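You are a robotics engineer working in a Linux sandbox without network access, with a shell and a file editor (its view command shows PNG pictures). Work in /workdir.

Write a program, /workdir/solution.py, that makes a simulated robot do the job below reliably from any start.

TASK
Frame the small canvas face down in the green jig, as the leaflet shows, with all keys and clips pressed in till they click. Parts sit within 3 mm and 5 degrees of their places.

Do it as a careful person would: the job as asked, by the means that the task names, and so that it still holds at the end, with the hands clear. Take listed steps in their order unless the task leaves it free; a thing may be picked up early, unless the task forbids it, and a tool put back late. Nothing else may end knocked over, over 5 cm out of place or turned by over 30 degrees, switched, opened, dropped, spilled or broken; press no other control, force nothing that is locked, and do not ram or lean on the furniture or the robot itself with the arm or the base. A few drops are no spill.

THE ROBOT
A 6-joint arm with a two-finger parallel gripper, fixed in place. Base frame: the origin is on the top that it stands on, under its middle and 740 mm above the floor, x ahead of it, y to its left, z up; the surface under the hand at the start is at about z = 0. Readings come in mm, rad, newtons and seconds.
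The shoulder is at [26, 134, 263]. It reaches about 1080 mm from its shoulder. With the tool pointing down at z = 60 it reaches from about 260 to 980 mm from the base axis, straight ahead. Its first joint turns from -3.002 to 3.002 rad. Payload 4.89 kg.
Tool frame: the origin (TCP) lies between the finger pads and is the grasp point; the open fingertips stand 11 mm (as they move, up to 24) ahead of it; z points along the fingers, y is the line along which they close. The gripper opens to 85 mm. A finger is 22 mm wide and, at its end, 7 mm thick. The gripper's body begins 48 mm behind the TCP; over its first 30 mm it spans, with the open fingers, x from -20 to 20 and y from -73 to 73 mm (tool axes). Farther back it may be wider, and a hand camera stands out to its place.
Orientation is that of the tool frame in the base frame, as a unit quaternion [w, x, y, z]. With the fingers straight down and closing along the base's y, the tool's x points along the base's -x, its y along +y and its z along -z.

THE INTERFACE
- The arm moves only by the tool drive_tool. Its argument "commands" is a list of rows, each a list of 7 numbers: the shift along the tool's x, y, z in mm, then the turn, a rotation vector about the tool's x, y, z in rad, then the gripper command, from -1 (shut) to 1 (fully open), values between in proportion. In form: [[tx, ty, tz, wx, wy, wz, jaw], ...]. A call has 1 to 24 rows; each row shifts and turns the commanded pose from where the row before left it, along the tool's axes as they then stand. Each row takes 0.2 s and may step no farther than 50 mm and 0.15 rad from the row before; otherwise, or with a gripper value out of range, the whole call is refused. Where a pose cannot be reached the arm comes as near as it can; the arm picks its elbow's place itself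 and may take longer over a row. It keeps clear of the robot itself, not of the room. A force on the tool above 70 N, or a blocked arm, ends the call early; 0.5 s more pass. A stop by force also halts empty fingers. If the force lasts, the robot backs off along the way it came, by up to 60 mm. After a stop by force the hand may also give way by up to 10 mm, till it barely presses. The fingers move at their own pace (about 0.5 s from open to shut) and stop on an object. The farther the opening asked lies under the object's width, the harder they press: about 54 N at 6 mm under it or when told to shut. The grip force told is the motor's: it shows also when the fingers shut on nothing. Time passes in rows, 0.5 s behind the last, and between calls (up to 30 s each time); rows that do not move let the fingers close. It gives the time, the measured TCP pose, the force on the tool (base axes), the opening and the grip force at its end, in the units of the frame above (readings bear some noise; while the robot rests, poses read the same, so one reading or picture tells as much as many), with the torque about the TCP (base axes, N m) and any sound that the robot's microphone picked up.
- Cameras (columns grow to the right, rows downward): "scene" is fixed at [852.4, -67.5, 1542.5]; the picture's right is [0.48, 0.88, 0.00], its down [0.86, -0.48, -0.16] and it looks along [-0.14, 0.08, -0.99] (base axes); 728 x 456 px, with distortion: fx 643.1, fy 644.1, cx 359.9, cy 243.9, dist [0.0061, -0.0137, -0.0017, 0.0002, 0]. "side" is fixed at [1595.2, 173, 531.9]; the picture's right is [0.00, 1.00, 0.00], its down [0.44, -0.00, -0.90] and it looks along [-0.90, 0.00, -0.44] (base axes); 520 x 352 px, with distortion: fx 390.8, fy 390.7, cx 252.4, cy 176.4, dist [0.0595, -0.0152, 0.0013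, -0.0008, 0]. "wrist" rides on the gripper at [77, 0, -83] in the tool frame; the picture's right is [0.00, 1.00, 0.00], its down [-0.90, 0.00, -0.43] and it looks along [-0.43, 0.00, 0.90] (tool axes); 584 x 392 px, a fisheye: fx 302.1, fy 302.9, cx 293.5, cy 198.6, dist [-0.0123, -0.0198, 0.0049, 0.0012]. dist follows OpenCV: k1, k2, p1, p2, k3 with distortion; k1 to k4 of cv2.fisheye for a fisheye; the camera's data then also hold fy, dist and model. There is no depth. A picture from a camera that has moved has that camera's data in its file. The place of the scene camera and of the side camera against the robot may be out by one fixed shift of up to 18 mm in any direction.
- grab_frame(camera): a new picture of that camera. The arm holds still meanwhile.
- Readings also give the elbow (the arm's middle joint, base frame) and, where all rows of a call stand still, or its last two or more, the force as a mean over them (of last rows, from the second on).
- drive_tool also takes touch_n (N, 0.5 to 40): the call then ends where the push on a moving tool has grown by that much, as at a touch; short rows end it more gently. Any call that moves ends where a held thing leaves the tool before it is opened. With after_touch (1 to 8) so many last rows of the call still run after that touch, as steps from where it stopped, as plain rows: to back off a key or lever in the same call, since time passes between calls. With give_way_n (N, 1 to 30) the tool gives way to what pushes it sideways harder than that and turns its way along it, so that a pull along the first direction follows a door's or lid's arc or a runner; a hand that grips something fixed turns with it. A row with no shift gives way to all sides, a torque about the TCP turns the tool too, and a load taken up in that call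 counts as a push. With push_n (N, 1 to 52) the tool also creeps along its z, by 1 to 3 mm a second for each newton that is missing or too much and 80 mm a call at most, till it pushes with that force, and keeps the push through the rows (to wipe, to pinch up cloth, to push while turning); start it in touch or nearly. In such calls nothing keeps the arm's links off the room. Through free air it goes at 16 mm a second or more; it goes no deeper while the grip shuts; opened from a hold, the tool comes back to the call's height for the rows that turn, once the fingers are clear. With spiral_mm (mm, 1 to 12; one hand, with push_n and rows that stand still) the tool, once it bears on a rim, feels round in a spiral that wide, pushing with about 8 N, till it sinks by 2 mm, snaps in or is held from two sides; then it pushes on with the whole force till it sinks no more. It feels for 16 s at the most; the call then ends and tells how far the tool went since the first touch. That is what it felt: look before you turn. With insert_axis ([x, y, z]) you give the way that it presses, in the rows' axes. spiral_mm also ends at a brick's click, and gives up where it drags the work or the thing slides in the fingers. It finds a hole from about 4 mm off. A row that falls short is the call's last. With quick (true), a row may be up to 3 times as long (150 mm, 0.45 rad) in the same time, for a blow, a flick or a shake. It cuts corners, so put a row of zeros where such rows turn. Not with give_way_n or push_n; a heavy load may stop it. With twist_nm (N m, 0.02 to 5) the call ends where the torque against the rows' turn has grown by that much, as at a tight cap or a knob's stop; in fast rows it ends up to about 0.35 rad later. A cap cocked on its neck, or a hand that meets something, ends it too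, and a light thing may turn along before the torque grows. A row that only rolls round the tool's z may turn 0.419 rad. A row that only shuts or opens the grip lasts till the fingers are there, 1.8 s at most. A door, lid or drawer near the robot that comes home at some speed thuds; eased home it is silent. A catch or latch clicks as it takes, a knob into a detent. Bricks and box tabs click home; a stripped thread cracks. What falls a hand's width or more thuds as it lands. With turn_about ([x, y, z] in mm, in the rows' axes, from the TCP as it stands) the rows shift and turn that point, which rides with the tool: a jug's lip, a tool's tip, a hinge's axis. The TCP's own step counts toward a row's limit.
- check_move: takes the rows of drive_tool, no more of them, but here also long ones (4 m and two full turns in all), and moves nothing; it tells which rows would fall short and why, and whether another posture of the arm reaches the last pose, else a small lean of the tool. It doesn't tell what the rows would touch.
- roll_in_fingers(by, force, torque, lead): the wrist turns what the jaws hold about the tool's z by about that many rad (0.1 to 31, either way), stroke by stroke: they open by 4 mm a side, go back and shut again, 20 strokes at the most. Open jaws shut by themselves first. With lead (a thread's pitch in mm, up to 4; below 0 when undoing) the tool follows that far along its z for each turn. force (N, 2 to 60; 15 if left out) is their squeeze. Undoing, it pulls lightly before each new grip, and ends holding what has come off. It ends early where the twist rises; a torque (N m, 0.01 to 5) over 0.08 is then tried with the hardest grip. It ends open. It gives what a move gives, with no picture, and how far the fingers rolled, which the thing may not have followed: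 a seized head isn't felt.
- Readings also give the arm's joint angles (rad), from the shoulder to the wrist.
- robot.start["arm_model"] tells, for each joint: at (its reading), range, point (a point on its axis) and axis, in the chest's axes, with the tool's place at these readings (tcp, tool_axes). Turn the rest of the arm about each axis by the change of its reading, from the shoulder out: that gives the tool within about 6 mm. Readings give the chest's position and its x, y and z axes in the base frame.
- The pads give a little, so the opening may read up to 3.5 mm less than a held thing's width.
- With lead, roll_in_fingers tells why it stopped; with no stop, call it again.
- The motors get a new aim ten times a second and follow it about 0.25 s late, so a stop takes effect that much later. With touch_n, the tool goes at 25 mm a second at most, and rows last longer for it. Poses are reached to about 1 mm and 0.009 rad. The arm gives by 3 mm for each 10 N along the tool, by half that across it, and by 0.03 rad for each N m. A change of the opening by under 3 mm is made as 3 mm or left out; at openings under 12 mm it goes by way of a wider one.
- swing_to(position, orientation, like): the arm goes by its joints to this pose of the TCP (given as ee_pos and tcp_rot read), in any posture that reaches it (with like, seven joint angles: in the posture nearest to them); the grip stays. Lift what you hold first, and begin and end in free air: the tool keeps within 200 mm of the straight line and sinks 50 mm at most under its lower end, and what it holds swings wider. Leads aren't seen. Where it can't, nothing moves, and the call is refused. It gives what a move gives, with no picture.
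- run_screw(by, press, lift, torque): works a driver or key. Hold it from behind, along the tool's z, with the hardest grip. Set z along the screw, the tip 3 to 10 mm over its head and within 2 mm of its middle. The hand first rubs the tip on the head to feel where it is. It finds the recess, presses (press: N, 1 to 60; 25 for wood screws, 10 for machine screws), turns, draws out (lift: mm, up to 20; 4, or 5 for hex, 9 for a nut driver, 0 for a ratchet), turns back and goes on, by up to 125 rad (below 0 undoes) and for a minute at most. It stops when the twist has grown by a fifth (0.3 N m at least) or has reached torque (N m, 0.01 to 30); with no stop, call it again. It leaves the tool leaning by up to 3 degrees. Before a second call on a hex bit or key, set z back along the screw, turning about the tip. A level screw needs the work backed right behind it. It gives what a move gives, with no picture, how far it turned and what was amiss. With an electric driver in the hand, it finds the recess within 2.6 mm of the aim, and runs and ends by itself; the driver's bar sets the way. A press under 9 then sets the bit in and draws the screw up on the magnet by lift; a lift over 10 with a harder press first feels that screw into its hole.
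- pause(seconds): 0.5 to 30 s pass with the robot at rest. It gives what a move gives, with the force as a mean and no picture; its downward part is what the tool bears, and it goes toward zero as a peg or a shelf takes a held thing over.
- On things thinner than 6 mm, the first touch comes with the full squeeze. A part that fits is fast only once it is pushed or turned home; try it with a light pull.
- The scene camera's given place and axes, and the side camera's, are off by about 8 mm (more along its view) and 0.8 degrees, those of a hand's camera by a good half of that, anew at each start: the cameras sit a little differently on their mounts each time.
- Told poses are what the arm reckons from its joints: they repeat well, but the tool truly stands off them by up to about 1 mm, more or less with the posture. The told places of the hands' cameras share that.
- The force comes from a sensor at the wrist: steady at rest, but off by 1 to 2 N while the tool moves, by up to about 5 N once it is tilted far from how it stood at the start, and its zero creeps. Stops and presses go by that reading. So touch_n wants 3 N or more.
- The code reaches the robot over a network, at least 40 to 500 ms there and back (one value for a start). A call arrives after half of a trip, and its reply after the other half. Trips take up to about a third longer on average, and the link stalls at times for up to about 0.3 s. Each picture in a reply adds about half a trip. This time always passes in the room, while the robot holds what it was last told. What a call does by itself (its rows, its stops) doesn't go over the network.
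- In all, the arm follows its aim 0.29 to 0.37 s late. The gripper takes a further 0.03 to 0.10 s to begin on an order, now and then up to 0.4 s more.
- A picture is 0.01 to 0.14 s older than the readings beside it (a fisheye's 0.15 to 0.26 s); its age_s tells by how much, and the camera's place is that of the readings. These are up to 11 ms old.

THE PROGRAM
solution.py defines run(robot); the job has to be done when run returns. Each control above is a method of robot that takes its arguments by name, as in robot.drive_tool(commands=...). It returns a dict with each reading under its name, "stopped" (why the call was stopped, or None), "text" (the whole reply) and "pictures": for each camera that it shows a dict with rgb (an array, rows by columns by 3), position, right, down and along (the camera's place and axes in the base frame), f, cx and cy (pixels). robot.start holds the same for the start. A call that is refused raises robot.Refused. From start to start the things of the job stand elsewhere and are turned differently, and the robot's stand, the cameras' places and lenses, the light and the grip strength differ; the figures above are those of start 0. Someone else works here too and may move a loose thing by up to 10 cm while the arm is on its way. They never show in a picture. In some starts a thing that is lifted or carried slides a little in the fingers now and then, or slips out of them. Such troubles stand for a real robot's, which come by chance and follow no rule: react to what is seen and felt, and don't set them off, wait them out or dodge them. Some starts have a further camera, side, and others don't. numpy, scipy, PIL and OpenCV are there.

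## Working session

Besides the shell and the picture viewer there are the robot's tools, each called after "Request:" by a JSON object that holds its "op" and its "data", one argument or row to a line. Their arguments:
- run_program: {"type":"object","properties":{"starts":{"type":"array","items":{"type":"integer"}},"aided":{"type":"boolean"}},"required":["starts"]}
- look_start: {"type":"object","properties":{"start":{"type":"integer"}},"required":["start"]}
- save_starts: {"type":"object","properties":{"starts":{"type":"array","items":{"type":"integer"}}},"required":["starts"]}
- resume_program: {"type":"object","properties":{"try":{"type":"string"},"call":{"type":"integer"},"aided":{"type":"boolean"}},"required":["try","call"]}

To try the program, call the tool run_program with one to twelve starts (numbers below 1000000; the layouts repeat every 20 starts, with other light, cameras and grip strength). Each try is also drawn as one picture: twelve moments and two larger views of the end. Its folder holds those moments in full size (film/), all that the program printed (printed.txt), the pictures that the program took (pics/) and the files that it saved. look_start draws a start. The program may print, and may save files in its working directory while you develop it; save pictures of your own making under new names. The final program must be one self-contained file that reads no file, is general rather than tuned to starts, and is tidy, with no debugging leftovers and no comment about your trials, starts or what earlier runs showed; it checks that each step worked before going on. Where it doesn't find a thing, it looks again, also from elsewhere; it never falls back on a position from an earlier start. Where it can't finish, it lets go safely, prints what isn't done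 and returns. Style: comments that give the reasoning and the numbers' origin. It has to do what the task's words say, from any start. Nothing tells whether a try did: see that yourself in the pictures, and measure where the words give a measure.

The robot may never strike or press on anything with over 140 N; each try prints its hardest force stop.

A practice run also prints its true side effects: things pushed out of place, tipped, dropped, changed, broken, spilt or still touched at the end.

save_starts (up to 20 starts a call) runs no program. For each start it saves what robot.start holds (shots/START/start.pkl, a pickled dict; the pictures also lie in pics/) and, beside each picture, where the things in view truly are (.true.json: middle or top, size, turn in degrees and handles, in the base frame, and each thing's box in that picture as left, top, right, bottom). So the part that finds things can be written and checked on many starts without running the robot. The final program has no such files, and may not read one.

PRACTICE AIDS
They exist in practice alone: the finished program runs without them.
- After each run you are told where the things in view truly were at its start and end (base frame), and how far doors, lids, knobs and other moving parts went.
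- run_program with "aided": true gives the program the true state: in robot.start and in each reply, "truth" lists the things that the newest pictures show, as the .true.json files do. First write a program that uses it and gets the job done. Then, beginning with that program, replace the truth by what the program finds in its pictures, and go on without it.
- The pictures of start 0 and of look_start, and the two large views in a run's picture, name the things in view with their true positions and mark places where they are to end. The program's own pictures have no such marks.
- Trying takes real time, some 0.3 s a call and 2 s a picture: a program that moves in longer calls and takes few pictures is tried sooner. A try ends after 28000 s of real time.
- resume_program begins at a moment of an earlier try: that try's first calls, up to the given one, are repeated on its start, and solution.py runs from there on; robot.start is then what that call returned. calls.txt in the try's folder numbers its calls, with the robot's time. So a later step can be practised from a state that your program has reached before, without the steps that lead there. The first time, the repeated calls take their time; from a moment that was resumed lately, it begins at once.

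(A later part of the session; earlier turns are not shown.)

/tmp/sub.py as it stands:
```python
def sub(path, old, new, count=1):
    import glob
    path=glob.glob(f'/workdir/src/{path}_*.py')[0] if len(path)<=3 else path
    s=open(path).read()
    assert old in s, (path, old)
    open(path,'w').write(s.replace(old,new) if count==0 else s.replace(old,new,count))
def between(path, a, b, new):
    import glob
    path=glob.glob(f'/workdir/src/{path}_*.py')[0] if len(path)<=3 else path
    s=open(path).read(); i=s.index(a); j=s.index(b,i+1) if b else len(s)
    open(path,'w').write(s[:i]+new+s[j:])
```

```bash
cd /workdir; grep -v "> check" runs/017_start19/trace.txt | grep -v "take <\|close_on <" | sed 's/stopped in row [0-9]*: the force on the tool changed by as much as was ask[a-z; ]*/touch/; s/  */ /g' | cut -c1-135 | sed -n '6,118p'
```

```text
 502 106 p19 PRINT could not look at a part of the bench: no place to look from
 502 106 p19 fill <seat long moulding [ 0. 108.]>
 511 186 p21 fit take 0.69 [-0.7 -0.1 0. 0. 0. -0.1]
 523 200 p21 = [-216.8 -46.4 0. ]/93.1 F [-0.53 -0.31 0.92] M [ 0.02 -0.14 0. ] w 34.0
 523 200 p21 lay_moulding [ 0. 108. 12.]/180.0
 527 206 p22 fit check_hold 0.70 [ 0.9 -0.4 1.6 0.1 -0.6 0. ]
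 527 206 p22 held: truth - est [ 1.1 0.4 -1.1] yaw -135.0 -134.9 tilt 3
 537 220 p22 = True [ -0.7 108.3 13.8]/180.0 F [ 0.9 -2.4 0.9] M [-0.2 0.17 -0.07] w 34.0
 544 227 p23 fit check_frame 0.92 [-0.6 -0.3 0. 0. 0. 0.1]
 544 227 p23 fill <seat long moulding [ 0. -108.]>
 553 241 p25 fit take 0.68 [-0.1 0.3 0. 0. 0. -0. ]
 565 256 p25 = [-329.3 -10.8 0. ]/-92.1 F [-0.58 0.14 2.29] M [0.36 0.4 0.08] w 34.0
 565 256 p25 lay_moulding [ 0. -108. 12.]/0.0
 569 262 p26 fit check_hold 0.81 [-0.2 0.4 1.7 -0.1 0.5 0. ]
 569 262 p26 held: truth - est [ 1.2 -0.2 -0.4] yaw 45.0 44.9 tilt 3
 579 275 p26 = True [ -0.4 -108.4 12.7]/0.1 F [-1. 0.7 1.9] M [-0.16 0.33 -0.1 ] w 34.0
 586 282 p27 fit check_frame 0.92 [-0.3 -0.2 0. 0. 0. -0. ]
 586 282 p27 fit check_frame 0.92 [ 0.2 -0.5 0. 0. 0. -0. ]
 586 282 p27 fill <seat short moulding [138. -0.]>
 595 297 p29 fit take 0.69 [-0.1 0.2 0. 0. 0. -0. ]
 607 310 p29 = [-512.7 -51. 0. ]/-75.9 F [-0.06 0.37 1.23] M [-0.03 0.04 0.01] w 34.0
 607 310 p29 lay_moulding [138. 0. 12.]/90.0
 612 320 p30 fit check_hold 0.84 [ 0.9 -0.3 0.5 0.1 0.9 -0.1]
 612 320 p30 held: truth - est [ 0.4 -0.4 -0.2] yaw 135.0 134.9 tilt 0
 621 332 p30 = True [137.8 -0.8 12.9]/89.9 F [-0.8 -0.4 3.1] M [-0.26 -0.22 -0.13] w 34.0
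 628 340 p31 fit check_frame 0.89 [ 0.8 -0.7 0. 0. 0. 0. ]
 628 340 p31 fit check_frame 0.81 [-0.4 -0.2 0. 0. 0. -0. ]
 628 340 p31 fit check_frame 0.78 [-0.4 0. 0. 0. 0. -0.1]
 628 340 p31 fill <seat short moulding [-138. -0.]>
 749 373 p33 fit take 0.76 [ 0.3 -0.1 0. 0. 0. 0.1]
 757 383 p33 = [-391.9 27. 0. ]/90.3 F [ 0.07 -0.05 1.4 ] M [-0.03 0.02 0.02] w 34.0
 757 383 p33 lay_moulding [-138. 0. 12.]/-90.0
 762 392 p34 fit check_hold 0.68 [-0.8 0.2 0.6 -0.1 -0.7 0. ]
 762 392 p34 held: truth - est [ 0.4 -0.6 -0.2] yaw -45.0 -44.9 tilt 0
 771 404 p34 = True [-138.2 -1. 12.5]/-90.1 F [0.5 1.3 1.1] M [-0.01 -0.03 0.07] w 34.0
 778 412 p35 fit check_frame 0.94 [-0.3 -0.6 0. 0. 0. 0.1]
 778 412 p35 fit check_frame 0.74 [ 0.4 -0.6 0. 0. 0. -0. ]
 778 412 p35 fit check_frame 0.78 [-0.8 -0. 0. 0. 0. -0.1]
 778 412 p35 fit check_frame 0.78 [ 1.2 -0.3 0. 0. 0. -0.1]
 778 412 p35 fit check_frame 0.86 [-0.1 -0.1 0. 0. 0. -0.1]
 778 412 p35 fill <seat key [138. 108.]>
 788 431 p37 fit take 0.98 [-0.2 0.2 0. 0. 0. 0.3]
 788 431 p37 fit take 0.99 [ 0.1 -0.1 0. 0. 0. -0.3]
 794 438 p37 = [368.1 332.2 8. ]/-0.5 F [-0.27 -0.03 0.82] M [ 0.01 -0.06 0.02] w 20.0
 798 444 p38 fit check_hold 0.91 [ 0.1 -0.3 -0.2 -6.4 -0. -0. ]
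 798 444 p38 held: truth - est [ 0.3 -0.1 -0. ] yaw -45.0 -0.2 tilt 0
 798 444 p38 fit set_key 1.00 [-0. 0.1 0. 0. 0. -0.5]
 798 444 p38 sink [138.2 107.7 37. ]/-45.6 11.0 0.5 
 804 451 p38 = True [138.1 107.1 37.5]/-45.5 F [-0.8 0.5 1. ] M [-0.05 -0.11 0.01] w 20.0
 806 454 p38 press 
 815 464 p38 > touch[583.3 319.5 60.6] [-0.5 0. 1.6]
 817 467 p38 > snap [583.3 319.7 59.5] [-3.6 -0.5 13.2]
 818 468 p38 = True -0.5 F [-0.5 -0.1 0.1] M [ 0.02 -0.07 0.01] w 0.0
 818 468 p38 fill <seat key [-138. -108.]>
 828 482 p40 fit take 0.97 [-0.1 0.6 0. 0. 0. 0.2]
 828 482 p40 fit take 0.98 [ 0. -0.2 0. 0. 0. 0.1]
 840 495 p40 = [135.5 199.9 8. ]/95.2 F [-0.38 0.09 0.82] M [-0.02 -0.08 0.01] w 20.0
 845 504 p41 fit check_hold 0.90 [ 0.2 -0.9 -2.8 -3.4 -0. -0. ]
 845 504 p41 held: truth - est [0.4 1.7 3. ] yaw 135.0 -0.0 tilt 0
 845 504 p41 fit set_key 0.96 [ 1.1 -0.2 0. 0. 0. 0.5]
 845 504 p41 sink [-137.7 -108.8 37. ]/-44.6 11.0 0.5 
 851 511 p41 > touch[540.5 -29.9 68.2] [-0.1 -0.4 1.1]
 852 516 p41 > stopped in row 3: it sank and bears again, or is held from two sides; the c [540.9 -31.4 60.4] [0.2 0.1 0.9]
 852 516 p41 = True [-139.1 -110.1 33.5]/-44.8 F [-1.64 0.71 7.78] M [-0.03 0.04 0.02] w 20.0
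 854 518 p41 press 
 862 528 p41 > snap [540.3 -28.4 59.5] [-3.2 0.8 12.4]
 863 530 p41 = True -0.5 F [-0.1 -0.1 -0.2] M [ 0.01 -0.03 0.01] w 0.0
 863 530 p41 fill <seat key [ 138. -108.]>
 867 534 p42 search_near 
 872 540 p43 PRINT trying again: a key was not where it had been
 872 540 p43 recover a key 
 872 540 p43 fill <seat key [ 138. -108.]>
 881 552 p45 fit take 0.97 [0. 0.3 0. 0. 0. 0.1]
 881 552 p45 fit take 0.98 [-0. -0.2 0. 0. 0. 0. ]
 884 557 p45 = [ 269.3 -111.8 8. ]/-43.5 F [-0.3 0.17 0.7 ] M [-0.03 -0.03 0.02] w 20.0
 888 563 p46 fit check_hold 0.57 [ 0.3 -5.8 -7.1 -0.3 0. 0. ]
 888 563 p46 held: truth - est [ 0.9 -0.1 0.4] yaw 45.0 90.3 tilt 0
 888 563 p46 fit set_key 1.00 [ 0.4 -0.1 0. 0. 0. -0. ]
 888 563 p46 sink [ 138.1 -108.2 37. ]/44.9 11.0 0.5 
 890 567 p46 = True [ 137.7 -108.1 37.9]/44.8 F [0.1 0.6 0.5] M [-0.1 0. 0.02] w 20.0
 892 569 p46 press 
 904 584 p46 > snap [736.2 166.5 59.4] [-7.1 -0.8 20.2]
 905 585 p46 = True -0.600 F [-0.4 0.3 0.1] M [-0.05 -0.06 0.01] w 0.0
 905 585 p46 fill <seat key [-138. 108.]>
 914 597 p48 fit take 0.97 [-0.1 0.3 0. 0. 0. -0.3]
 914 597 p48 fit take 0.98 [ 0. -0.2 0. 0. 0. 0.1]
 926 611 p48 = [203. 40.1 8. ]/-49.3 F [-0.08 0.23 0.4 ] M [-0.06 0.01 0.02] w 20.0
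 930 617 p49 fit check_hold 0.88 [ 0.3 -1.3 -0.7 3.5 0. -0. ]
 930 617 p49 held: truth - est [ 0.1 0.2 -0.2] yaw 45.0 90.2 tilt 0
 930 617 p49 fit set_key 1.00 [-0.5 -0.3 0. 0. 0. -0. ]
 930 617 p49 sink [-138. 107.6 37. ]/44.9 11.0 0.5 
 936 625 p49 = True [-138. 107.5 37.4]/45.2 F [-0.1 0.5 0.9] M [-0.1 -0.05 0.02] w 20.0
 938 627 p49 press 
 947 638 p49 > touch[388.1 124.3 60.7] [-1.1 0.1 1.1]
 950 642 p49 > snap [388.1 124.4 59.4] [-4.6 0. 19.7]
 951 644 p49 = True -0.600 F [-0.6 -0.2 0. ] M [ 0.02 -0.09 0.01] w 0.0
 951 644 p49 fill <seat canvas [0. 0.]>
 956 649 p50 fit check_frame 0.83 [ 0.4 -0.2 0. 0. 0. -0.1]
 960 656 p51 search_near 
 964 660 p52 PRINT trying again: a canvas was not where it had been
 964 660 p52 recover a canv
 964 660 p52 fill <seat canvas [0. 0.]>
 968 668 p53 fit check_frame 0.84 [ 0.1 0.2 0. 0. 0. -0.1]
 977 683 p55 fit take 1.00 [-0. -0. 0. 0. 0. 0.1]
 989 696 p55 = [440.5 -84.6 0. ]/13.3 F [-0.27 0.44 0.71] M [0.11 0.23 0.02] w 22.0
 994 705 p56 fit check_hold 0.93 [ 0.2 5.4 0.2 -0.1 -0.4 0.3]
 994 705 p56 held: truth - est [ 4.9 -5.3 -0.5] yaw 45.0 45.2 tilt 0
 994 705 p56 sink [ 0.1 0.2 18. ]/-0.1 22.0 
1000 712 p56 > touch[542.3 165.9 66.9] [-0.4 0.5 -0.4]
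1001 716 p56 > stopped in row 3: it sank and bears again, or is held from two sides; the c [542.2 166.5 56.2] [ 0. -0.1 0. ]
1001 716 p56 = False [ 0.9 -1.3 26.3]/0.0 F [-0.99 0.2 3.36] M [ 0.06 0.15 -0.03] w 22.0
1006 719 p57 fit check_hold 0.94 [ 0. -1.1 0.3 -2. -0.1 -0.2]
1006 719 p57 held: truth - est [ 4.8 -4.4 -0.4] yaw 45.0 44.7 tilt 2
```

```bash
cd /workdir; ls; wc -l src/*; ls dev; ls runs | tail -8; cat dev/build.sh; ls /tmp/sub.py
```

```text
__pycache__
dev
pics
runs
shots
solution.py
src
start0
view
   104 src/p1_geometry.py
   210 src/p2_arm.py
   158 src/p3_camera.py
   212 src/p4_parts.py
   225 src/p5_finding.py
   298 src/p6_bench.py
    91 src/p7_grasps.py
   375 src/p8_handling.py
   369 src/p9_job.py
  2042 total
base.py
build.sh
c0.npy
c1.npy
c5.npy
cache.py
calib0.py
clipfit0.py
col.py
det.py
devlog.py
dims.py
dims2.py
edge0.py
ex1.py
ex10.py
ex11.py
ex2.py
ex3.py
ex4.py
ex5.py
ex6.py
ex7.py
ex8.py
ex9.py
exlib.py
fake.py
fake2.py
fit5.py
jigs.pkl
kin0.py
lay.py
layouts.pkl
leafdbg.py
lib.py
logs.py
mont.py
plan.py
sim.py
small0.py
t1.py
t2.py
t3.py
undist.py
why.py
016_start16
016_start17
016_start18
016_start19
016_start8
016_start9
017_start10
017_start19
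#!/bin/bash
cd /workdir; if [ "$1" = final ]; then cat src/p*.py > solution.py; else cat src/p*.py dev/devlog.py $1 > solution.py; fi; python3 -m py_compile solution.py && echo built
/tmp/sub.py
```

```bash
cd /workdir; cat src/p1*.py src/p2*.py
```

```text
import math
from collections import namedtuple

import cv2
import numpy as np
from scipy.ndimage import map_coordinates
from scipy.spatial.transform import Rotation

rad = math.radians
inv = np.linalg.inv
norm = np.linalg.norm
X, Y, Z = np.eye(3)
UP = Z


class Failed(Exception):
    """A step did not work; the part is looked for anew and the step is tried again."""


# ----------------------------------------------------------------------------------------
# Poses: 4 x 4 matrices, in mm and rad
# ----------------------------------------------------------------------------------------

def shift(x=0.0, y=0.0, z=0.0):
    pose = np.eye(4)
    pose[:3, 3] = x, y, z
    return pose


def turn(x=0.0, y=0.0, z=0.0):
    pose = np.eye(4)
    pose[:3, :3] = cv2.Rodrigues(np.array([x, y, z], float))[0]
    return pose


def level(point, yaw):
    return shift(*point) @ turn(z=yaw)


def moved(pose, point):
    """The same attitude at another point."""
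    return shift(*(point - pose[:3, 3])) @ pose


def raised(pose, height):
    return shift(z=height) @ pose


def apply(pose, points):
    return np.asarray(points, float) @ pose[:3, :3].T + pose[:3, 3]


def yaw_of(pose):
    return math.atan2(pose[1, 0], pose[0, 0])


def turn_between(a, b):
    """Rotation vector, in base axes, that takes attitude a to attitude b."""
    return Rotation.from_matrix(b[:3, :3] @ a[:3, :3].T).as_rotvec()


def righted(pose, up):
    """The nearest attitude in which this direction of the pose's own axes points up."""
    attitude = np.eye(4)
    attitude[:3, :3] = Rotation.align_vectors([UP], [pose[:3, :3] @ up])[0].as_matrix() @ pose[:3, :3]
    return attitude


def distance(a, b):
    return norm(a[:3, 3] - b[:3, 3])


def lattice(*axes):
    return np.stack(np.meshgrid(*axes, indexing="ij"), -1).reshape(-1, len(axes)).astype(float)


def line(a, b, step=45.0, angle=0.13):
    """Poses after a, up to b; the defaults keep under the drive's 50 mm and 0.15 rad a row."""
    twist = turn_between(a, b)
    count = max(1, math.ceil(distance(a, b) / step), math.ceil(norm(twist) / angle))
    return np.array([moved(turn(*t * twist) @ a, a[:3, 3] + t * (b[:3, 3] - a[:3, 3]))
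                     for t in np.arange(1, count + 1) / count])


class Box:
    """Something the hand must keep clear of."""

    def __init__(self, pose, low, high, margin=0.0):
        self.pose = pose @ shift(*np.add(low, high) / 2)
        self.half = np.subtract(high, low) / 2
        self.margin = margin
        self.extent = np.abs(self.pose[:3, :3]) @ self.half + margin  # along the base axes

    def gap(self, points):
        """Signed distance of points from the box."""
        d = np.abs((points - self.pose[:3, 3]) @ self.pose[:3, :3]) - self.half
        outside = np.maximum(d, 0)
        return np.sqrt(np.einsum("...i,...i", outside, outside)) + np.minimum(d.max(-1), 0) - self.margin

    def points(self, spacing):
        axes = [np.linspace(-h, h, 1 + math.ceil(2 * h / spacing)) for h in self.half]
        return apply(self.pose, lattice(*axes))


# ----------------------------------------------------------------------------------------
# The arm: where its links go for a tool pose, and driving it
# ----------------------------------------------------------------------------------------

# Link lengths and joint ranges as robot.start["arm_model"] tells them; the ranges are
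# taken in by about 0.1 rad, the elbow's by more, as a stretched arm follows badly.
SHOULDER = np.array([60.0, 0.0, 263.0])
UPPER_ARM, FOREARM, SIDE_OFFSET, WRIST_LINK, TOOL_LENGTH = 425.0, 392.0, 134.0, 100.0, 242.0
JOINT_LOW = np.array([-2.85, -1.55, 0.22, -1.05, 0.25, -2.85])
JOINT_HIGH = np.array([2.85, 1.85, 2.73, 4.65, 2.89, 2.85])
SHOULDER_OFFSET, SHOULDER_RADIUS, LINK_MARGIN = 138.0, 80.0, 3.0
HAND_CAMERA = np.array([77.0, 0.0, -83.0])
FINGERS_DOWN = turn(y=math.pi)
GIVE = 0.3  # mm a newton, along the tool


def finger_reach(opening):
    """How far the fingertips stand ahead of the TCP; the linkage swings them on an arc."""
    return float(np.interp(opening, [20, 30, 40, 55, 70, 85], [24, 23.3, 22.4, 20.1, 16.3, 11]))


def hand_pose(point, yaw, lean=0.0):
    """Fingers down with the camera looking along yaw; lean tips the fingers that way."""
    return level(point, yaw) @ FINGERS_DOWN @ turn(y=-lean)


def posture(poses):
    """Joint angles (NaN out of reach), and balls [centre, radius] that fill the links."""
    x, y, z, tcp = (poses[:, :3, k] for k in range(4))
    wrist = tcp - TOOL_LENGTH * z
    to = wrist - SHOULDER
    with np.errstate(invalid="ignore"):
        swing = np.arctan2(to[:, 1], to[:, 0]) - np.arcsin(SIDE_OFFSET / norm(to[:, :2], axis=1))
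        ahead = np.stack([np.cos(swing), np.sin(swing), 0 * swing], 1)
        left = np.cross(UP, ahead)
        link = np.cross(z, left)
        link /= norm(link, axis=1, keepdims=True)
        knuckle = wrist - WRIST_LINK * link
        r, h = np.sum((knuckle - SHOULDER) * ahead, 1), knuckle[:, 2] - SHOULDER[2]
        bend = np.arccos((r * r + h * h - UPPER_ARM ** 2 - FOREARM ** 2) / (2 * UPPER_ARM * FOREARM))
        lift = np.arctan2(r, h) - np.arctan2(FOREARM * np.sin(bend), UPPER_ARM + FOREARM * np.cos(bend))
        joints = np.stack([swing, lift, bend, lift + bend + np.arctan2(link[:, 2], np.sum(link * ahead, 1)),
                           np.arccos(np.sum(z * left, 1)),
                           np.arctan2(np.sum(y * link, 1), -np.sum(x * link, 1))], 1)
    upper = UPPER_ARM * (ahead * np.sin(lift)[:, None] + UP * np.cos(lift)[:, None])
    root, elbow = SHOULDER + SHOULDER_OFFSET * left, SHOULDER + upper
    # Housings and tubes as measured on the arm: ends, radius, number of balls.
    tubes = [(root - 80 * left, root - 40 * left, 62, 2), (root, root + upper, SHOULDER_RADIUS, 15),
             (elbow, elbow + 100 * left, 65, 3), (elbow, knuckle - 127 * left, 60, 10),
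             (knuckle - 140 * left, knuckle, 50, 5), (knuckle, wrist + 10 * link, 50, 4),
             (wrist - 20 * z, tcp - 150 * z, 44, 4)]
    centres = np.concatenate([a[:, None] + np.linspace(0, 1, n)[:, None] * (b - a)[:, None]
                              for a, b, _, n in tubes], 1)
    return joints, centres, np.concatenate([[radius] * n for _, _, radius, n in tubes])


def tool_poses(joints):
    """The reverse of posture."""
    swing, lift, bend, pitch, side, roll = joints.T[..., None]
    ahead = np.cos(swing) * X + np.sin(swing) * Y
    left = np.cross(UP, ahead)
    link = ahead * np.cos(pitch - lift - bend) + UP * np.sin(pitch - lift - bend)
    z = np.cos(side) * left + np.sin(side) * np.cross(left, link)
    x = -np.cos(roll) * link - np.sin(roll) * np.cross(z, link)
    tcp = SHOULDER + SIDE_OFFSET * left + WRIST_LINK * link + TOOL_LENGTH * z
    for length, angle in ((UPPER_ARM, lift), (FOREARM, lift + bend)):
        tcp = tcp + length * (ahead * np.sin(angle) + UP * np.cos(angle))
    poses = np.tile(np.eye(4), (len(joints), 1, 1))
    poses[:, :3] = np.stack([x, np.cross(z, x), z, tcp], -1)
    return poses


def glide(a, b, hanging, step, angle):
    """Rows from a to b by the joints, which sends the wrist round the way that its range
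    allows. The lowest of the `hanging` points (tool frame) goes from height to height evenly."""
    ends = posture(np.array([a, b]))[0]
    heights = [apply(pose, hanging)[:, 2].min() for pose in (a, b)]

    def poses(t):
        way = tool_poses(ends[0] + t[:, None] * (ends[1] - ends[0]))
        way[:, 2, 3] = np.interp(t, [0, 1], heights) - (way[:, 2, :3] @ hanging.T).min(1)
        return way

    t = np.linspace(0, 1, 41)
    steps = inv(poses(t[:-1])) @ poses(t[1:])
    turns = Rotation.from_matrix(steps[:, :3, :3]).magnitude()
    rows = np.r_[0, np.cumsum(np.maximum(norm(steps[:, :3, 3], axis=1) / step, turns / angle) + 1e-6)]
    return poses(np.interp(np.linspace(0, rows[-1], math.ceil(rows[-1]) + 1)[1:], rows, t))


def in_range(joints):
    """Swung to the left, the elbow may not go back: the robot's mast stands there."""
    at_mast = (joints[:, 0] > 0.45) & (joints[:, 1] < -0.2)
    return np.all((joints > JOINT_LOW) & (joints < JOINT_HIGH), 1) & ~at_mast


def finger_points(opening):
    """Points on both fingers: 22 mm wide, 7 thick at the end and 13 from 5 mm behind it."""
    tip = finger_reach(opening)
    section = [(0, 0), (7, 0), (13, 6), (0, 10), (13, 16), (0, 24), (14, 28), (0, 37), (18, 40)]
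    return np.array([(x, side * (opening / 2 + out), tip - back) for side in (-1, 1)
                     for x in (-11, -4, 4, 11) for out, back in section])


def hand_balls(opening):
    """Fingers, linkage, body and camera as balls [centre, radius] in the tool frame."""
    knuckle = 38 + 0.2 * opening
    balls = [(0, side * y, z, r) for side in (-1, 1) for y, z, r in
             ((opening / 2 + 12, finger_reach(opening) - 50, 15), (knuckle, -55, 20), (knuckle - 5, -80, 20))]
    balls += [(0, 0, -65, 24), (0, 0, -100, 38), (0, 0, -130, 40), (-36, 0, -130, 18),
              (45, 0, -110, 25), (82, 0, -98, 30)]
    return np.vstack([np.c_[finger_points(opening), np.zeros(72)], balls])


class Arm:
    """Drives the tool through absolute poses. Rows are steps from the last commanded pose,
    so that pose is kept track of in `aim`."""

    def __init__(self, robot):
        self.robot = robot
        self.clicks = 0
        self.read(robot.start)
        self.aim = self.pose
        self.opening = min(self.width, 85.0)

    def read(self, reply):
        w, x, y, z = reply["tcp_rot"]
        self.pose = shift(*reply["ee_pos"])
        self.pose[:3, :3] = Rotation.from_quat([x, y, z, w]).as_matrix()
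        self.force = np.array(reply.get("mean force", reply["wrist_force"]), float)
        self.moment = np.array(reply["moment"], float)
        self.width = reply["gripper_width"]
        self.clicks += any(word in str(reply.get("heard")) for word in ("snap", "click"))
        self.stopped = reply["stopped"] or ""

    def rows(self, poses):
        steps = inv(np.concatenate([self.aim[None], poses[:-1]])) @ poses
        turns = Rotation.from_matrix(steps[:, :3, :3]).as_rotvec()
        return np.c_[steps[:, :3, 3], turns, np.full(len(poses), self.opening / 42.5 - 1)].tolist()

    def drive(self, poses, **guard):
        try:
            self.read(self.robot.drive_tool(commands=self.rows(np.asarray(poses)), **guard))
        except self.robot.Refused as refusal:
            raise Failed(f"a move was refused: {refusal}") from None

    def follow(self, poses, **guard):
        """Drives through the poses. True if a touch that was asked for ended the move."""
        for chunk in np.array_split(np.asarray(poses), math.ceil(len(poses) / 24)):
            self.drive(chunk, **guard)
            self.aim = chunk[-1]
            if "as much as was asked" in self.stopped:
                # A touch leaves the attitude as it was commanded on the way.
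                nearest = chunk[norm(chunk[:, :3, 3] - self.pose[:3, 3], axis=1).argmin()]
                self.aim = moved(nearest, self.pose[:3, 3])
                return True
            # Beyond the arm's give, a miss means that a row fell short.
            short = (distance(self.aim, self.pose) > 8 + GIVE * norm(self.force)
                     or norm(turn_between(self.aim, self.pose)) > 0.06)
            if self.stopped or short:
                self.aim = self.pose
                raise Failed(self.stopped.split(".")[0] or "the arm fell short")
        return False

    def move(self, pose, step=45.0, angle=0.13, **guard):
        return self.follow(line(self.aim, pose, step, angle), **guard)

    def nudge(self, offset, step=45.0, **guard):
        return self.move(shift(*offset) @ self.aim, step, **guard)

    def rest(self, rows=2):
        self.follow([self.aim] * rows)

    def rezero(self):
        """In free air the readings show where the commanded pose is, to the joints' play."""
        if distance(self.aim, self.pose) > 1.2:
            self.aim = moved(self.aim, self.pose[:3, 3])
        if norm(turn_between(self.aim, self.pose)) > 0.01:
            self.aim = moved(self.pose, self.aim[:3, 3])

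    def settle(self, pose, tolerance=0.3, step=10.0):
        """Closes the loop on the readings: a single move only gets within about 1 mm."""
        for gain in (1.0, 0.8, 0.8, 0.8, 0.8):
            miss, twist = pose[:3, 3] - self.pose[:3, 3], turn_between(self.pose, pose)
            if norm(miss) < tolerance and norm(twist) < 0.005:
                return
            self.move(moved(turn(*gain * twist) @ self.aim, self.aim[:3, 3] + gain * miss), step, 0.06)

    def grip(self, opening):
        if opening != self.opening:
            self.opening = float(opening)
            self.follow([self.aim])

    def push(self, force, spiral=None):
        """Presses straight down with a force; with a spiral it feels round for a hole first."""
        down = -self.aim[2, :3]
        feel = {"spiral_mm": spiral, "insert_axis": down.tolist()} if spiral else {}
        self.drive([self.aim] * 3, push_n=force, **feel)
        # Unless the call was stopped, the command lies deeper than the tool by the arm's give.
        self.aim = self.pose if self.stopped else moved(self.aim, self.pose[:3, 3] - GIVE * self.force[2] * UP)

    def can_follow(self, poses):
        """Asks the robot whether its own body is in the way."""
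        few = np.asarray(poses)[np.unique(np.linspace(0, len(poses) - 1, 24).round().astype(int))]
        try:
            return "short" not in self.robot.check_move(commands=self.rows(few))["text"]
        except self.robot.Refused:
            return False
```

```bash
cd /workdir; cat src/p3*.py src/p4*.py
```

```text
# ----------------------------------------------------------------------------------------
# Pictures
# ----------------------------------------------------------------------------------------

def wiggle(x):
    """A small change of pose: three shifts, then three turns."""
    return shift(*x[:3]) @ turn(*x[3:6])


class View:
    """One picture with its camera. `mount` corrects the told place of the camera."""

    def __init__(self, picture, mount=np.eye(4), gain=1.0):
        self.rgb = picture["rgb"].astype(np.float32) * np.float32(gain)
        self.told = np.eye(4)
        self.told[:3] = np.column_stack([picture[k] for k in ("right", "down", "along", "position")])
        self.pose = self.told @ mount
        self.focal = np.array([picture["f"], picture.get("fy", picture["f"])])
        self.middle = np.array([picture["cx"], picture["cy"]])
        self.bend = picture.get("dist", np.zeros(5))
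        self.fisheye = picture.get("model") == "fisheye"
        rows, columns = np.indices(self.rgb.shape[:2])
        # The fisheye's picture fades to black a little over 1 rad from its axis.
        self.usable = (np.hypot(columns - self.middle[0], rows - self.middle[1])
                       < 1.02 * self.focal[0]).astype(np.uint8)
        self.usable[:3] = self.usable[-3:] = self.usable[:, :3] = self.usable[:, -3:] = 0

    def project(self, points, pose=None):
        pose = self.pose if pose is None else pose
        p = (points - pose[:3, 3]) @ pose[:3, :3]
        off, k = np.hypot(p[..., 0], p[..., 1]) + 1e-9, self.bend
        angle = np.minimum(np.arctan2(off, p[..., 2]), 1.4)
        if self.fisheye:
            a = angle * angle
            radius = angle * (1 + a * (k[0] + a * (k[1] + a * (k[2] + a * k[3]))))
        else:
            radius = np.tan(angle)  # the fixed camera only gives first guesses
        return self.middle + self.focal * p[..., :2] * (radius / off)[..., None]

    def scale(self, point):
        """Pixels to the mm at a point."""
        return self.focal[0] / norm(point - self.pose[:3, 3])

    def hide(self, points):
        hull = cv2.convexHull(self.project(points).round().astype(np.int32))
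        cv2.fillConvexPoly(self.usable, hull, 0)
        cv2.polylines(self.usable, [hull], True, 0, 7)

    def hide_hand(self, tool, opening):
        fingers = finger_points(opening)
        for side in (-1, 1):
            self.hide(apply(tool, fingers[side * fingers[:, 1] > 0]))
            linkage = lattice([-18, 18], side * np.array([opening / 2 + 3, opening / 2 + 32]),
                              [finger_reach(opening) - 37, -60])
            self.hide(apply(tool, linkage))
        self.hide(apply(tool, lattice([-20, 20], [-60, 60], [-48, -60])))

    def shows(self, pixels):
        column, row = np.moveaxis(pixels.round().astype(int), -1, 0)
        return self.usable[row.clip(0, len(self.usable) - 1), column.clip(0, self.usable.shape[1] - 1)] > 0

    def channel(self, mix):
        return self.rgb @ np.float32(mix)

    def from_above(self, image, points):
        """The image as it lies on a grid of points, and where that is in view."""
        pixels = self.project(points).astype(np.float32)
        return cv2.remap(image, pixels[..., 0], pixels[..., 1], cv2.INTER_LINEAR), self.shows(pixels)


def ground_grid(pose, size, cell):
    """Points of a grid round a pose; columns run along its x, rows along its y."""
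    x, y = (np.arange(-round(s / 2 / cell), round(s / 2 / cell) + 1) * cell for s in size)
    return apply(pose, np.dstack([*np.meshgrid(x, y), np.zeros((len(y), len(x)))]))


class Outline:
    """Edges of a thing's flat faces, as points with their outward directions. The face is
    the brighter side of each edge in the colour mix. `holes` are dark within."""

    def __init__(self, mix, faces, holes=(), spacing=8.0):
        self.mix, self.faces, self.holes = mix, faces, holes
        points, outward = [], []
        for corners, sign in [(f, 1) for f in faces] + [(h, -1) for h in holes]:
            corners = np.asarray(corners, float)
            following = np.roll(corners, -1, 0)
            normal = np.cross(corners, following).sum(0)
            for a, b in zip(corners, following):
                count = max(1, round(norm(b - a) / min(spacing, max(2.5, norm(b - a) / 4))))
                out = np.cross(b - a, normal) * sign
                points += [a + (b - a) * t for t in np.linspace(0, 1, count + 2)[1:-1]]
                outward += [out / norm(out)] * count
        self.points, self.outward = np.array(points), np.array(outward)


def find_edges(view, image, points, outward, along, reach):
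    """For points on a model's edges: the picture's edges within `reach` mm of them.
    Returns the places, the edges' normals, and which points were seen and found."""
    pixels = view.project(points)
    tangent = view.project(points + 0.5 * along) - pixels
    normal = tangent[:, ::-1] * [1, -1] / norm(tangent, axis=1, keepdims=True)
    stride = np.sum(normal * (view.project(points + outward) - pixels), 1)
    normal *= np.sign(stride)[:, None]
    span = np.clip(np.abs(stride) * reach, 1.5, 30.0)
    steps = np.arange(-math.ceil(span.max()) - 2, math.ceil(span.max()) + 2.1, 0.5)
    probes = pixels[:, None] + normal[:, None] * steps[:, None]
    profile = map_coordinates(image, [probes[..., 1], probes[..., 0]], order=1, mode="nearest")
    drop = profile[:, :-4] - profile[:, 4:]  # over 2 pixels
    steps = steps[2:-2]
    peak = (drop >= np.roll(drop, 1, 1)) & (drop > np.roll(drop, -1, 1)) & (np.abs(steps) <= span[:, None])
    best = np.argmax(peak * drop * (1 - 0.4 * (steps / span[:, None]) ** 2).clip(0), 1).clip(1, len(steps) - 2)
    index = np.arange(len(points))
    before, top, after = (drop[index, best + k] for k in (-1, 0, 1))
    offset = steps[best] + 0.25 * (before - after) / np.minimum(before - 2 * top + after, -1e-6)
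    seen = view.shows(pixels)
    places = pixels + normal * offset.clip(-31, 31)[:, None]
    # An edge must drop by a sixth of the bright side, which grain and wood figure do not.
    found = seen & peak[index, best] & (top > 0.16 * profile[index, best] + 3) & view.shows(places)
    return places, normal, seen, found


def fit_outline(outline, pose, views, leeway, reaches=(6, 3, 1.5, 1.5), mount_leeway=None):
    """Moves a pose till the outline lies on the edges in the views. `leeway` is how far each
    of its six freedoms is expected to be off; `mount_leeway` frees the camera's mount too.
    Returns the pose, the share of the visible edge points that agree, and the mount's change."""
    spread = np.r_[leeway, np.zeros(6) if mount_leeway is None else mount_leeway]
    free = np.flatnonzero(spread)
    images = [cv2.GaussianBlur(view.channel(outline.mix), (0, 0), 0.7) for view in views]
    x, share = np.zeros(12), 0.0
    for reach in reaches:
        now, mount = pose @ wiggle(x), wiggle(x[6:])
        points, outward = apply(now, outline.points), outline.outward @ now[:3, :3].T
        edges = []
        for view, image in zip(views, images):
            kept, view.pose = view.pose, view.pose @ mount
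            edges.append(find_edges(view, image, points, outward, np.cross(now[:3, 2], outward), reach))
            view.pose = kept

        def misses(x):
            points, mount = apply(pose @ wiggle(x), outline.points), wiggle(x[6:])
            return np.concatenate([np.sum((view.project(points[found], view.pose @ mount) - places[found])
                                          * normal[found], 1)
                                   for view, (places, normal, _, found) in zip(views, edges)])

        miss = misses(x)
        if len(miss) < 8:
            return pose, 0.0, np.eye(4)
        slopes = np.column_stack([(misses(x + 0.01 * spread[k] * np.eye(12)[k]) - miss) / 0.01 for k in free])
        step = np.zeros(len(free))
        for width in np.geomspace(max(0.5, reach), 0.4, 8):  # outliers lose weight bit by bit
            weight = 4 / (1 + ((miss + slopes @ step) / width) ** 2) / (1 + width ** 2)
            step = -np.linalg.solve(slopes.T * weight @ slopes + np.eye(len(free)),
                                    slopes.T * weight @ miss + x[free] / spread[free])
        x[free] += step * spread[free]
        share = np.sum(np.abs(misses(x)) < 1.2) / sum(seen.sum() for _, _, seen, _ in edges)
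    return pose @ wiggle(x), share, wiggle(x[6:])


# ----------------------------------------------------------------------------------------
# The things: sizes in mm, measured with the hand camera and the jaws
# ----------------------------------------------------------------------------------------

# Colour mixes (red, green, blue) in which a material stands out from its surroundings.
WOOD = (1.0, -0.7, 1.0)    # brass and the green plate come out as dark as the bench
WHITE = (0.0, 0.0, 1.0)    # wood and brass have little blue
BRASS = (0.3, 0.7, -1.0)   # grey and white come out near zero
BENCH_GREY = 60.0          # pictures are scaled so that the bench is this bright

# The jig is screwed to the bench; in its axes (x along it, y to the back) the top spans this.
BENCH_MIDDLE, BENCH_HALF = np.array([0.0, 125.0]), np.array([600.0, 350.0])
PLATE_TOP, BLOCK_TOP = 12.0, 22.2
MOULDING_WIDTH, MOULDING_HEIGHT, LIP_WIDTH, LIP_HEIGHT = 34.0, 24.0, 7.0, 6.0
FRAME_LENGTH, FRAME_WIDTH = 310.0, 250.0
FRAME_TOP = PLATE_TOP + MOULDING_HEIGHT
HOLE_OFFSET = 2.0  # the clip's hole lies so far inward of a moulding's middle line
KEY_HEIGHT, CANVAS_HEIGHT, CROSSBAR_WIDTH, STRETCHER_WIDTH = 16.0, 18.0, 22.0, 28.0
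KNOB_WIDTH, KNOB_TOP, TAB_THICKNESS, PIN_LENGTH = 14.0, 12.0, 1.6, 10.0
# The leaflet's origin is the middle of its front edge; BOARD has y up its face.
BOARD = shift(z=2.0) @ turn(x=rad(60))
BOARD_WIDTH, BOARD_LENGTH, FOOT_DEPTH = 420.0, 303.0, 193.0


def at_height(corners, z):
    return np.c_[corners, np.full(len(corners), z)]


def rectangle(x0, x1, y0, y1, z):
    return at_height([(x0, y0), (x1, y0), (x1, y1), (x0, y1)], z)


def circle(x, y, radius, z, sides=10):
    angles = np.arange(sides) * math.tau / sides
    return at_height(np.c_[x + radius * np.cos(angles), y + radius * np.sin(angles)], z)


def moulding_outline(length):
    """Origin under the middle of the body, y toward the lip. Each mitre has half a dovetail
    slot, 10.4 deep, that widens from 7.6 to 15."""
    middle = np.array([length / 2 - 17, 0.0])
    along, into = np.array([-1, 1]) / math.sqrt(2), np.array([-1, -1]) / math.sqrt(2)
    end = np.array([(length / 2, -17), middle - 3.8 * along, middle - 7.5 * along + 10.4 * into,
                    middle + 7.5 * along + 10.4 * into, middle + 3.8 * along, (length / 2 - 34, 17)])
    return Outline(WOOD, [at_height(np.vstack([end, end[::-1] * [-1, 1]]), MOULDING_HEIGHT)],
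                   [circle(0, HOLE_OFFSET, 3.4, MOULDING_HEIGHT)], spacing=20)


BLOCK = np.array([(155.8, 125.8), (105.8, 125.8), (105.8, 143.4), (173.4, 143.4), (173.4, 75.8), (155.8, 75.8)])
JIG = Outline(WOOD, [at_height(BLOCK * corner, BLOCK_TOP) for corner in lattice([-1, 1], [-1, 1])])
NOTCH = np.array([(180, 75.8), (155.8, 75.8), (155.8, 125.8), (105.8, 125.8), (105.8, 150)])
GREEN_FACE = at_height(np.vstack([NOTCH, NOTCH[::-1] * [-1, 1], -NOTCH, NOTCH[::-1] * [1, -1]]), 0)
MOULDINGS = {length: moulding_outline(length) for length in (FRAME_LENGTH, FRAME_WIDTH)}
HOLDER = Outline(WOOD, [rectangle(-105, 105, -25, 25, 16)], [circle(x, 0, 3.7, 16) for x in (-75, -25, 25, 75)])
CANVAS = Outline(WHITE, [rectangle(-120, 120, -90, 90, CANVAS_HEIGHT)])
LEAFLET = Outline(WHITE, [rectangle(-BOARD_WIDTH / 2, BOARD_WIDTH / 2, 0, BOARD_LENGTH, 0)], spacing=15)
SLOT = Outline(WOOD, [], [at_height([(10.4, -7.5), (10.4, 7.5), (0, 3.8), (-10.4, 7.5), (-10.4, -7.5), (0, -3.8)], 0)])
KEY_FACE = Outline(WHITE, [at_height([(10, -7.2), (10, 7.2), (0, 3.6), (-10, 7.2), (-10, -7.2), (0, -3.6)], 8)])
FRAME = Outline(WOOD, [rectangle(-155, 155, -125, 125, FRAME_TOP)],
                [rectangle(-121, 121, -91, 91, FRAME_TOP)], spacing=12)
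HOLE = Outline(WOOD, [], [circle(0, 0, 3.4, 0, 16)])


class Solid:
    """A small part made of convex prisms, to be drawn and compared with pictures. Each
    prism comes with an anchor; drawing the far anchors first hides what should be hidden."""

    def __init__(self, mix, prisms, attitudes):
        self.mix, self.attitudes = mix, attitudes
        self.anchors = np.array([anchor for _, _, _, anchor in prisms], float)
        self.corners, self.faces, normals = np.zeros((0, 3)), [], []
        for k, (base, z0, z1, _) in enumerate(prisms):
            base, n, first = np.asarray(base, float)[:, :2], len(base), len(self.corners)
            self.corners = np.vstack([self.corners, at_height(base, z0), at_height(base, z1)])
            faces = [np.arange(n), n + np.arange(n)]
            faces += [np.array([i, (i + 1) % n, n + (i + 1) % n, n + i]) for i in range(n)]
            self.faces += [(k, first + face) for face in faces]
            sides = np.cross(at_height(np.roll(base, -1, 0) - base, 0), UP)
            normals += [-UP, UP, *(sides / norm(sides, axis=1, keepdims=True))]
        self.normals = np.array(normals)
        self.on_face = self.corners[[face[0] for _, face in self.faces]]
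        self.middle = (self.corners.min(0) + self.corners.max(0)) / 2

    def resting(self, attitude, point):
        """The pose with its middle over a point and its lowest corner at that point's height."""
        corners = apply(attitude, self.corners - self.middle)
        return shift(*point) @ shift(z=-corners[:, 2].min()) @ attitude @ shift(*-self.middle)

    def draw(self, view, pose, origin, size):
        """Two layers for a square of the picture: cover, and light from above."""
        eye = apply(inv(pose), view.pose[:3, 3])
        pixels = (((view.project(apply(pose, self.corners)) - origin) * 3 + 1) * 16).round().astype(np.int32)
        light = (self.normals @ pose[2, :3]).clip(0) * 255
        facing = np.sum((eye - self.on_face) * self.normals, 1) > 0
        layers = np.zeros((3 * size, 3 * size, 2), np.uint8)
        for prism in np.argsort(-norm(self.anchors - eye, axis=1)):
            for (k, face), shown, shade in zip(self.faces, facing, light):
                if k == prism and shown:
                    cv2.fillConvexPoly(layers, pixels[face], (255, shade), shift=4)
        small = cv2.resize(layers, (size, size), interpolation=cv2.INTER_AREA)
        return cv2.GaussianBlur(small.astype(np.float32) / 255, (0, 0), 1.1)


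# The key's origin is its middle, x its long axis. It stands, lies on a side or is on end.
KEY = Solid(WHITE, [([(0, -3.6), (10, -7.2), (10, 7.2), (0, 3.6)], -8, 8, (5, 0, 0)),
                    ([(0, 3.6), (-10, 7.2), (-10, -7.2), (0, -3.6)], -8, 8, (-5, 0, 0))],
            [np.eye(4), turn(x=math.pi / 2), turn(y=math.pi / 2)])
# The clip's origin is on its pin, under the tab; x runs along the tab, z toward the knob.
# It lies on either side, leans on something, stands on its knob, or on its pin and tab.
CLIP = Solid(BRASS, [(circle(0, 0, 2.8, 0, 12), -PIN_LENGTH, 0, (0, 0, -0.8)),
                     (rectangle(-7, 27, -7, 7, 0), 0, TAB_THICKNESS, (0, 0, 0.8)),
                     (circle(0, 0, KNOB_WIDTH / 2, 0, 16), TAB_THICKNESS, KNOB_TOP, (0, 0, 2.4))],
             [turn(x=rad(a)) for a in (90, -90, 125, -125, 55, -55, 180)] + [turn(y=rad(22))])


class Patch:
    """The square of a picture round a small part, in that part's colour mix."""

    def __init__(self, view, solid, point, radius):
        self.view, self.solid = view, solid
        self.size = 2 * math.ceil(radius * view.scale(point)) + 1
        self.origin = view.project(point).round() - self.size // 2
        pixels = self.origin + np.dstack(np.meshgrid(np.arange(self.size), np.arange(self.size)))
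        image = cv2.GaussianBlur(view.channel(solid.mix), (0, 0), 0.7)
        self.image = cv2.remap(image, pixels.astype(np.float32), None, cv2.INTER_NEAREST)
        self.usable = view.shows(pixels)
        # What is darker than the ground says nothing: shadows, or white for a brass part.
        self.ground = np.median(self.image[self.usable]) if self.usable.any() else 0.0
        self.image = np.where(self.usable, np.maximum(self.image - self.ground, 0), 0).astype(np.float32)

    def draw(self, pose):
        return self.solid.draw(self.view, pose, self.origin, self.size)

    def near(self, pose, margin=4.0):
        """The pixels on and just round the part, so that its neighbours do not count."""
        cover = (self.draw(pose)[..., 0] < 0.3).astype(np.uint8)
        return self.usable & (cv2.distanceTransform(cover, cv2.DIST_L2, 3) < margin * self.view.scale(pose[:3, 3]))

    def colour(self, pose):
        """Mean colour of the brighter third of what the part covers."""
        row, column = np.nonzero((self.draw(pose)[..., 0] > 0.6) & self.usable)
        colours = self.view.rgb[row + int(self.origin[1]), column + int(self.origin[0])]
        return colours[np.argsort(-colours[:, 1])[:1 + len(colours) // 3]].mean(0) if len(colours) else np.ones(3)

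    def misses(self, pose, pixels):
        """What the drawing leaves unexplained; the squares sum to 1 where it explains nothing."""
        wanted = self.image[pixels] - self.image[pixels].mean()
        layers = self.draw(pose)[pixels]
        layers = layers - layers.mean(0)
        weights = np.linalg.solve(layers.T @ layers + 1e-3 * np.eye(2), layers.T @ wanted)
        if weights.sum() < 0:
            weights *= 0
        return (wanted - layers @ weights) / (norm(wanted) + 1e-6)


def fit_solid(solid, pose, views, leeway, rounds=6, axes=np.eye(4)):
    """Moves a pose, about the part's middle and along the given axes, till the drawing matches
    the views. Returns it with the share of the contrast that it explains."""
    centre = apply(pose, solid.middle)
    pivot = moved(axes, centre)
    patches = [Patch(view, solid, centre, 28) for view in views]
    spread, free = np.array(leeway, float), np.flatnonzero(leeway)
    probe = np.array([0.35, 0.35, 0.35, 0.03, 0.03, 0.03])  # about a pixel's worth each

    def placed(x):
        return pivot @ wiggle(x) @ inv(pivot) @ pose

    x, match = np.zeros(6), 0.0
    for _ in range(rounds):
        areas = [(patch, patch.near(placed(x))) for patch in patches]
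        areas = [(patch, pixels) for patch, pixels in areas if pixels.sum() > 40]
        if not areas:
            return pose, 0.0

        def misses(x):
            return np.concatenate([patch.misses(placed(x), pixels) for patch, pixels in areas])

        miss = misses(x)
        match = 1 - miss @ miss / len(areas)
        slopes = np.column_stack([(misses(x + d) - misses(x - d)) / 2 for d in np.diag(probe)[free]])
        prior = 0.03 * probe[free] / spread[free]
        step = -np.linalg.solve(slopes.T @ slopes + np.diag(prior ** 2),
                                slopes.T @ miss + prior ** 2 * x[free] / probe[free])
        x[free] += (1.3 * step).clip(-5, 5) * probe[free]
        if np.abs(step).max() < 0.15:
            break
    return placed(x), match


def search_solid(solid, point, view, attitudes, reach=12.0, keep=4):
    """Tries each attitude at each turn near a point of the ground: [(match, pose)], best first."""
    centre = point + 8 * UP
    wide = Patch(view, solid, centre, 22 + reach)
    margin = round(reach * view.scale(centre))
    along_ground = inv((view.project(centre + np.eye(3)[:2]) - view.project(centre)).T)
    found = []
    for attitude in attitudes:
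        tries = []
        for yaw in np.arange(0, math.tau, rad(15)):
            pose = solid.resting(turn(z=yaw) @ attitude, point)
            layers = solid.draw(view, pose, wide.origin + margin, wide.size - 2 * margin)
            # Bright on the lit faces, dark in a band round them, nothing asked farther out.
            look = layers[..., 1] + 0.15 * layers[..., 0]
            look -= cv2.GaussianBlur(look, (0, 0), 3 * view.scale(centre))
            _, score, _, spot = cv2.minMaxLoc(cv2.matchTemplate(wide.image, look / norm(look), cv2.TM_CCORR))
            tries.append((score, shift(*along_ground @ (np.array(spot) - margin)) @ pose))
        found += sorted(tries, key=lambda t: -t[0])[:2]
    found.sort(key=lambda t: -t[0])
    fits = [fit_solid(solid, pose, [view], (3, 3, 0, 0, 0, 0.3), 4)[::-1] for _, pose in found[:keep]]
    return sorted(fits, key=lambda t: -t[0])
```

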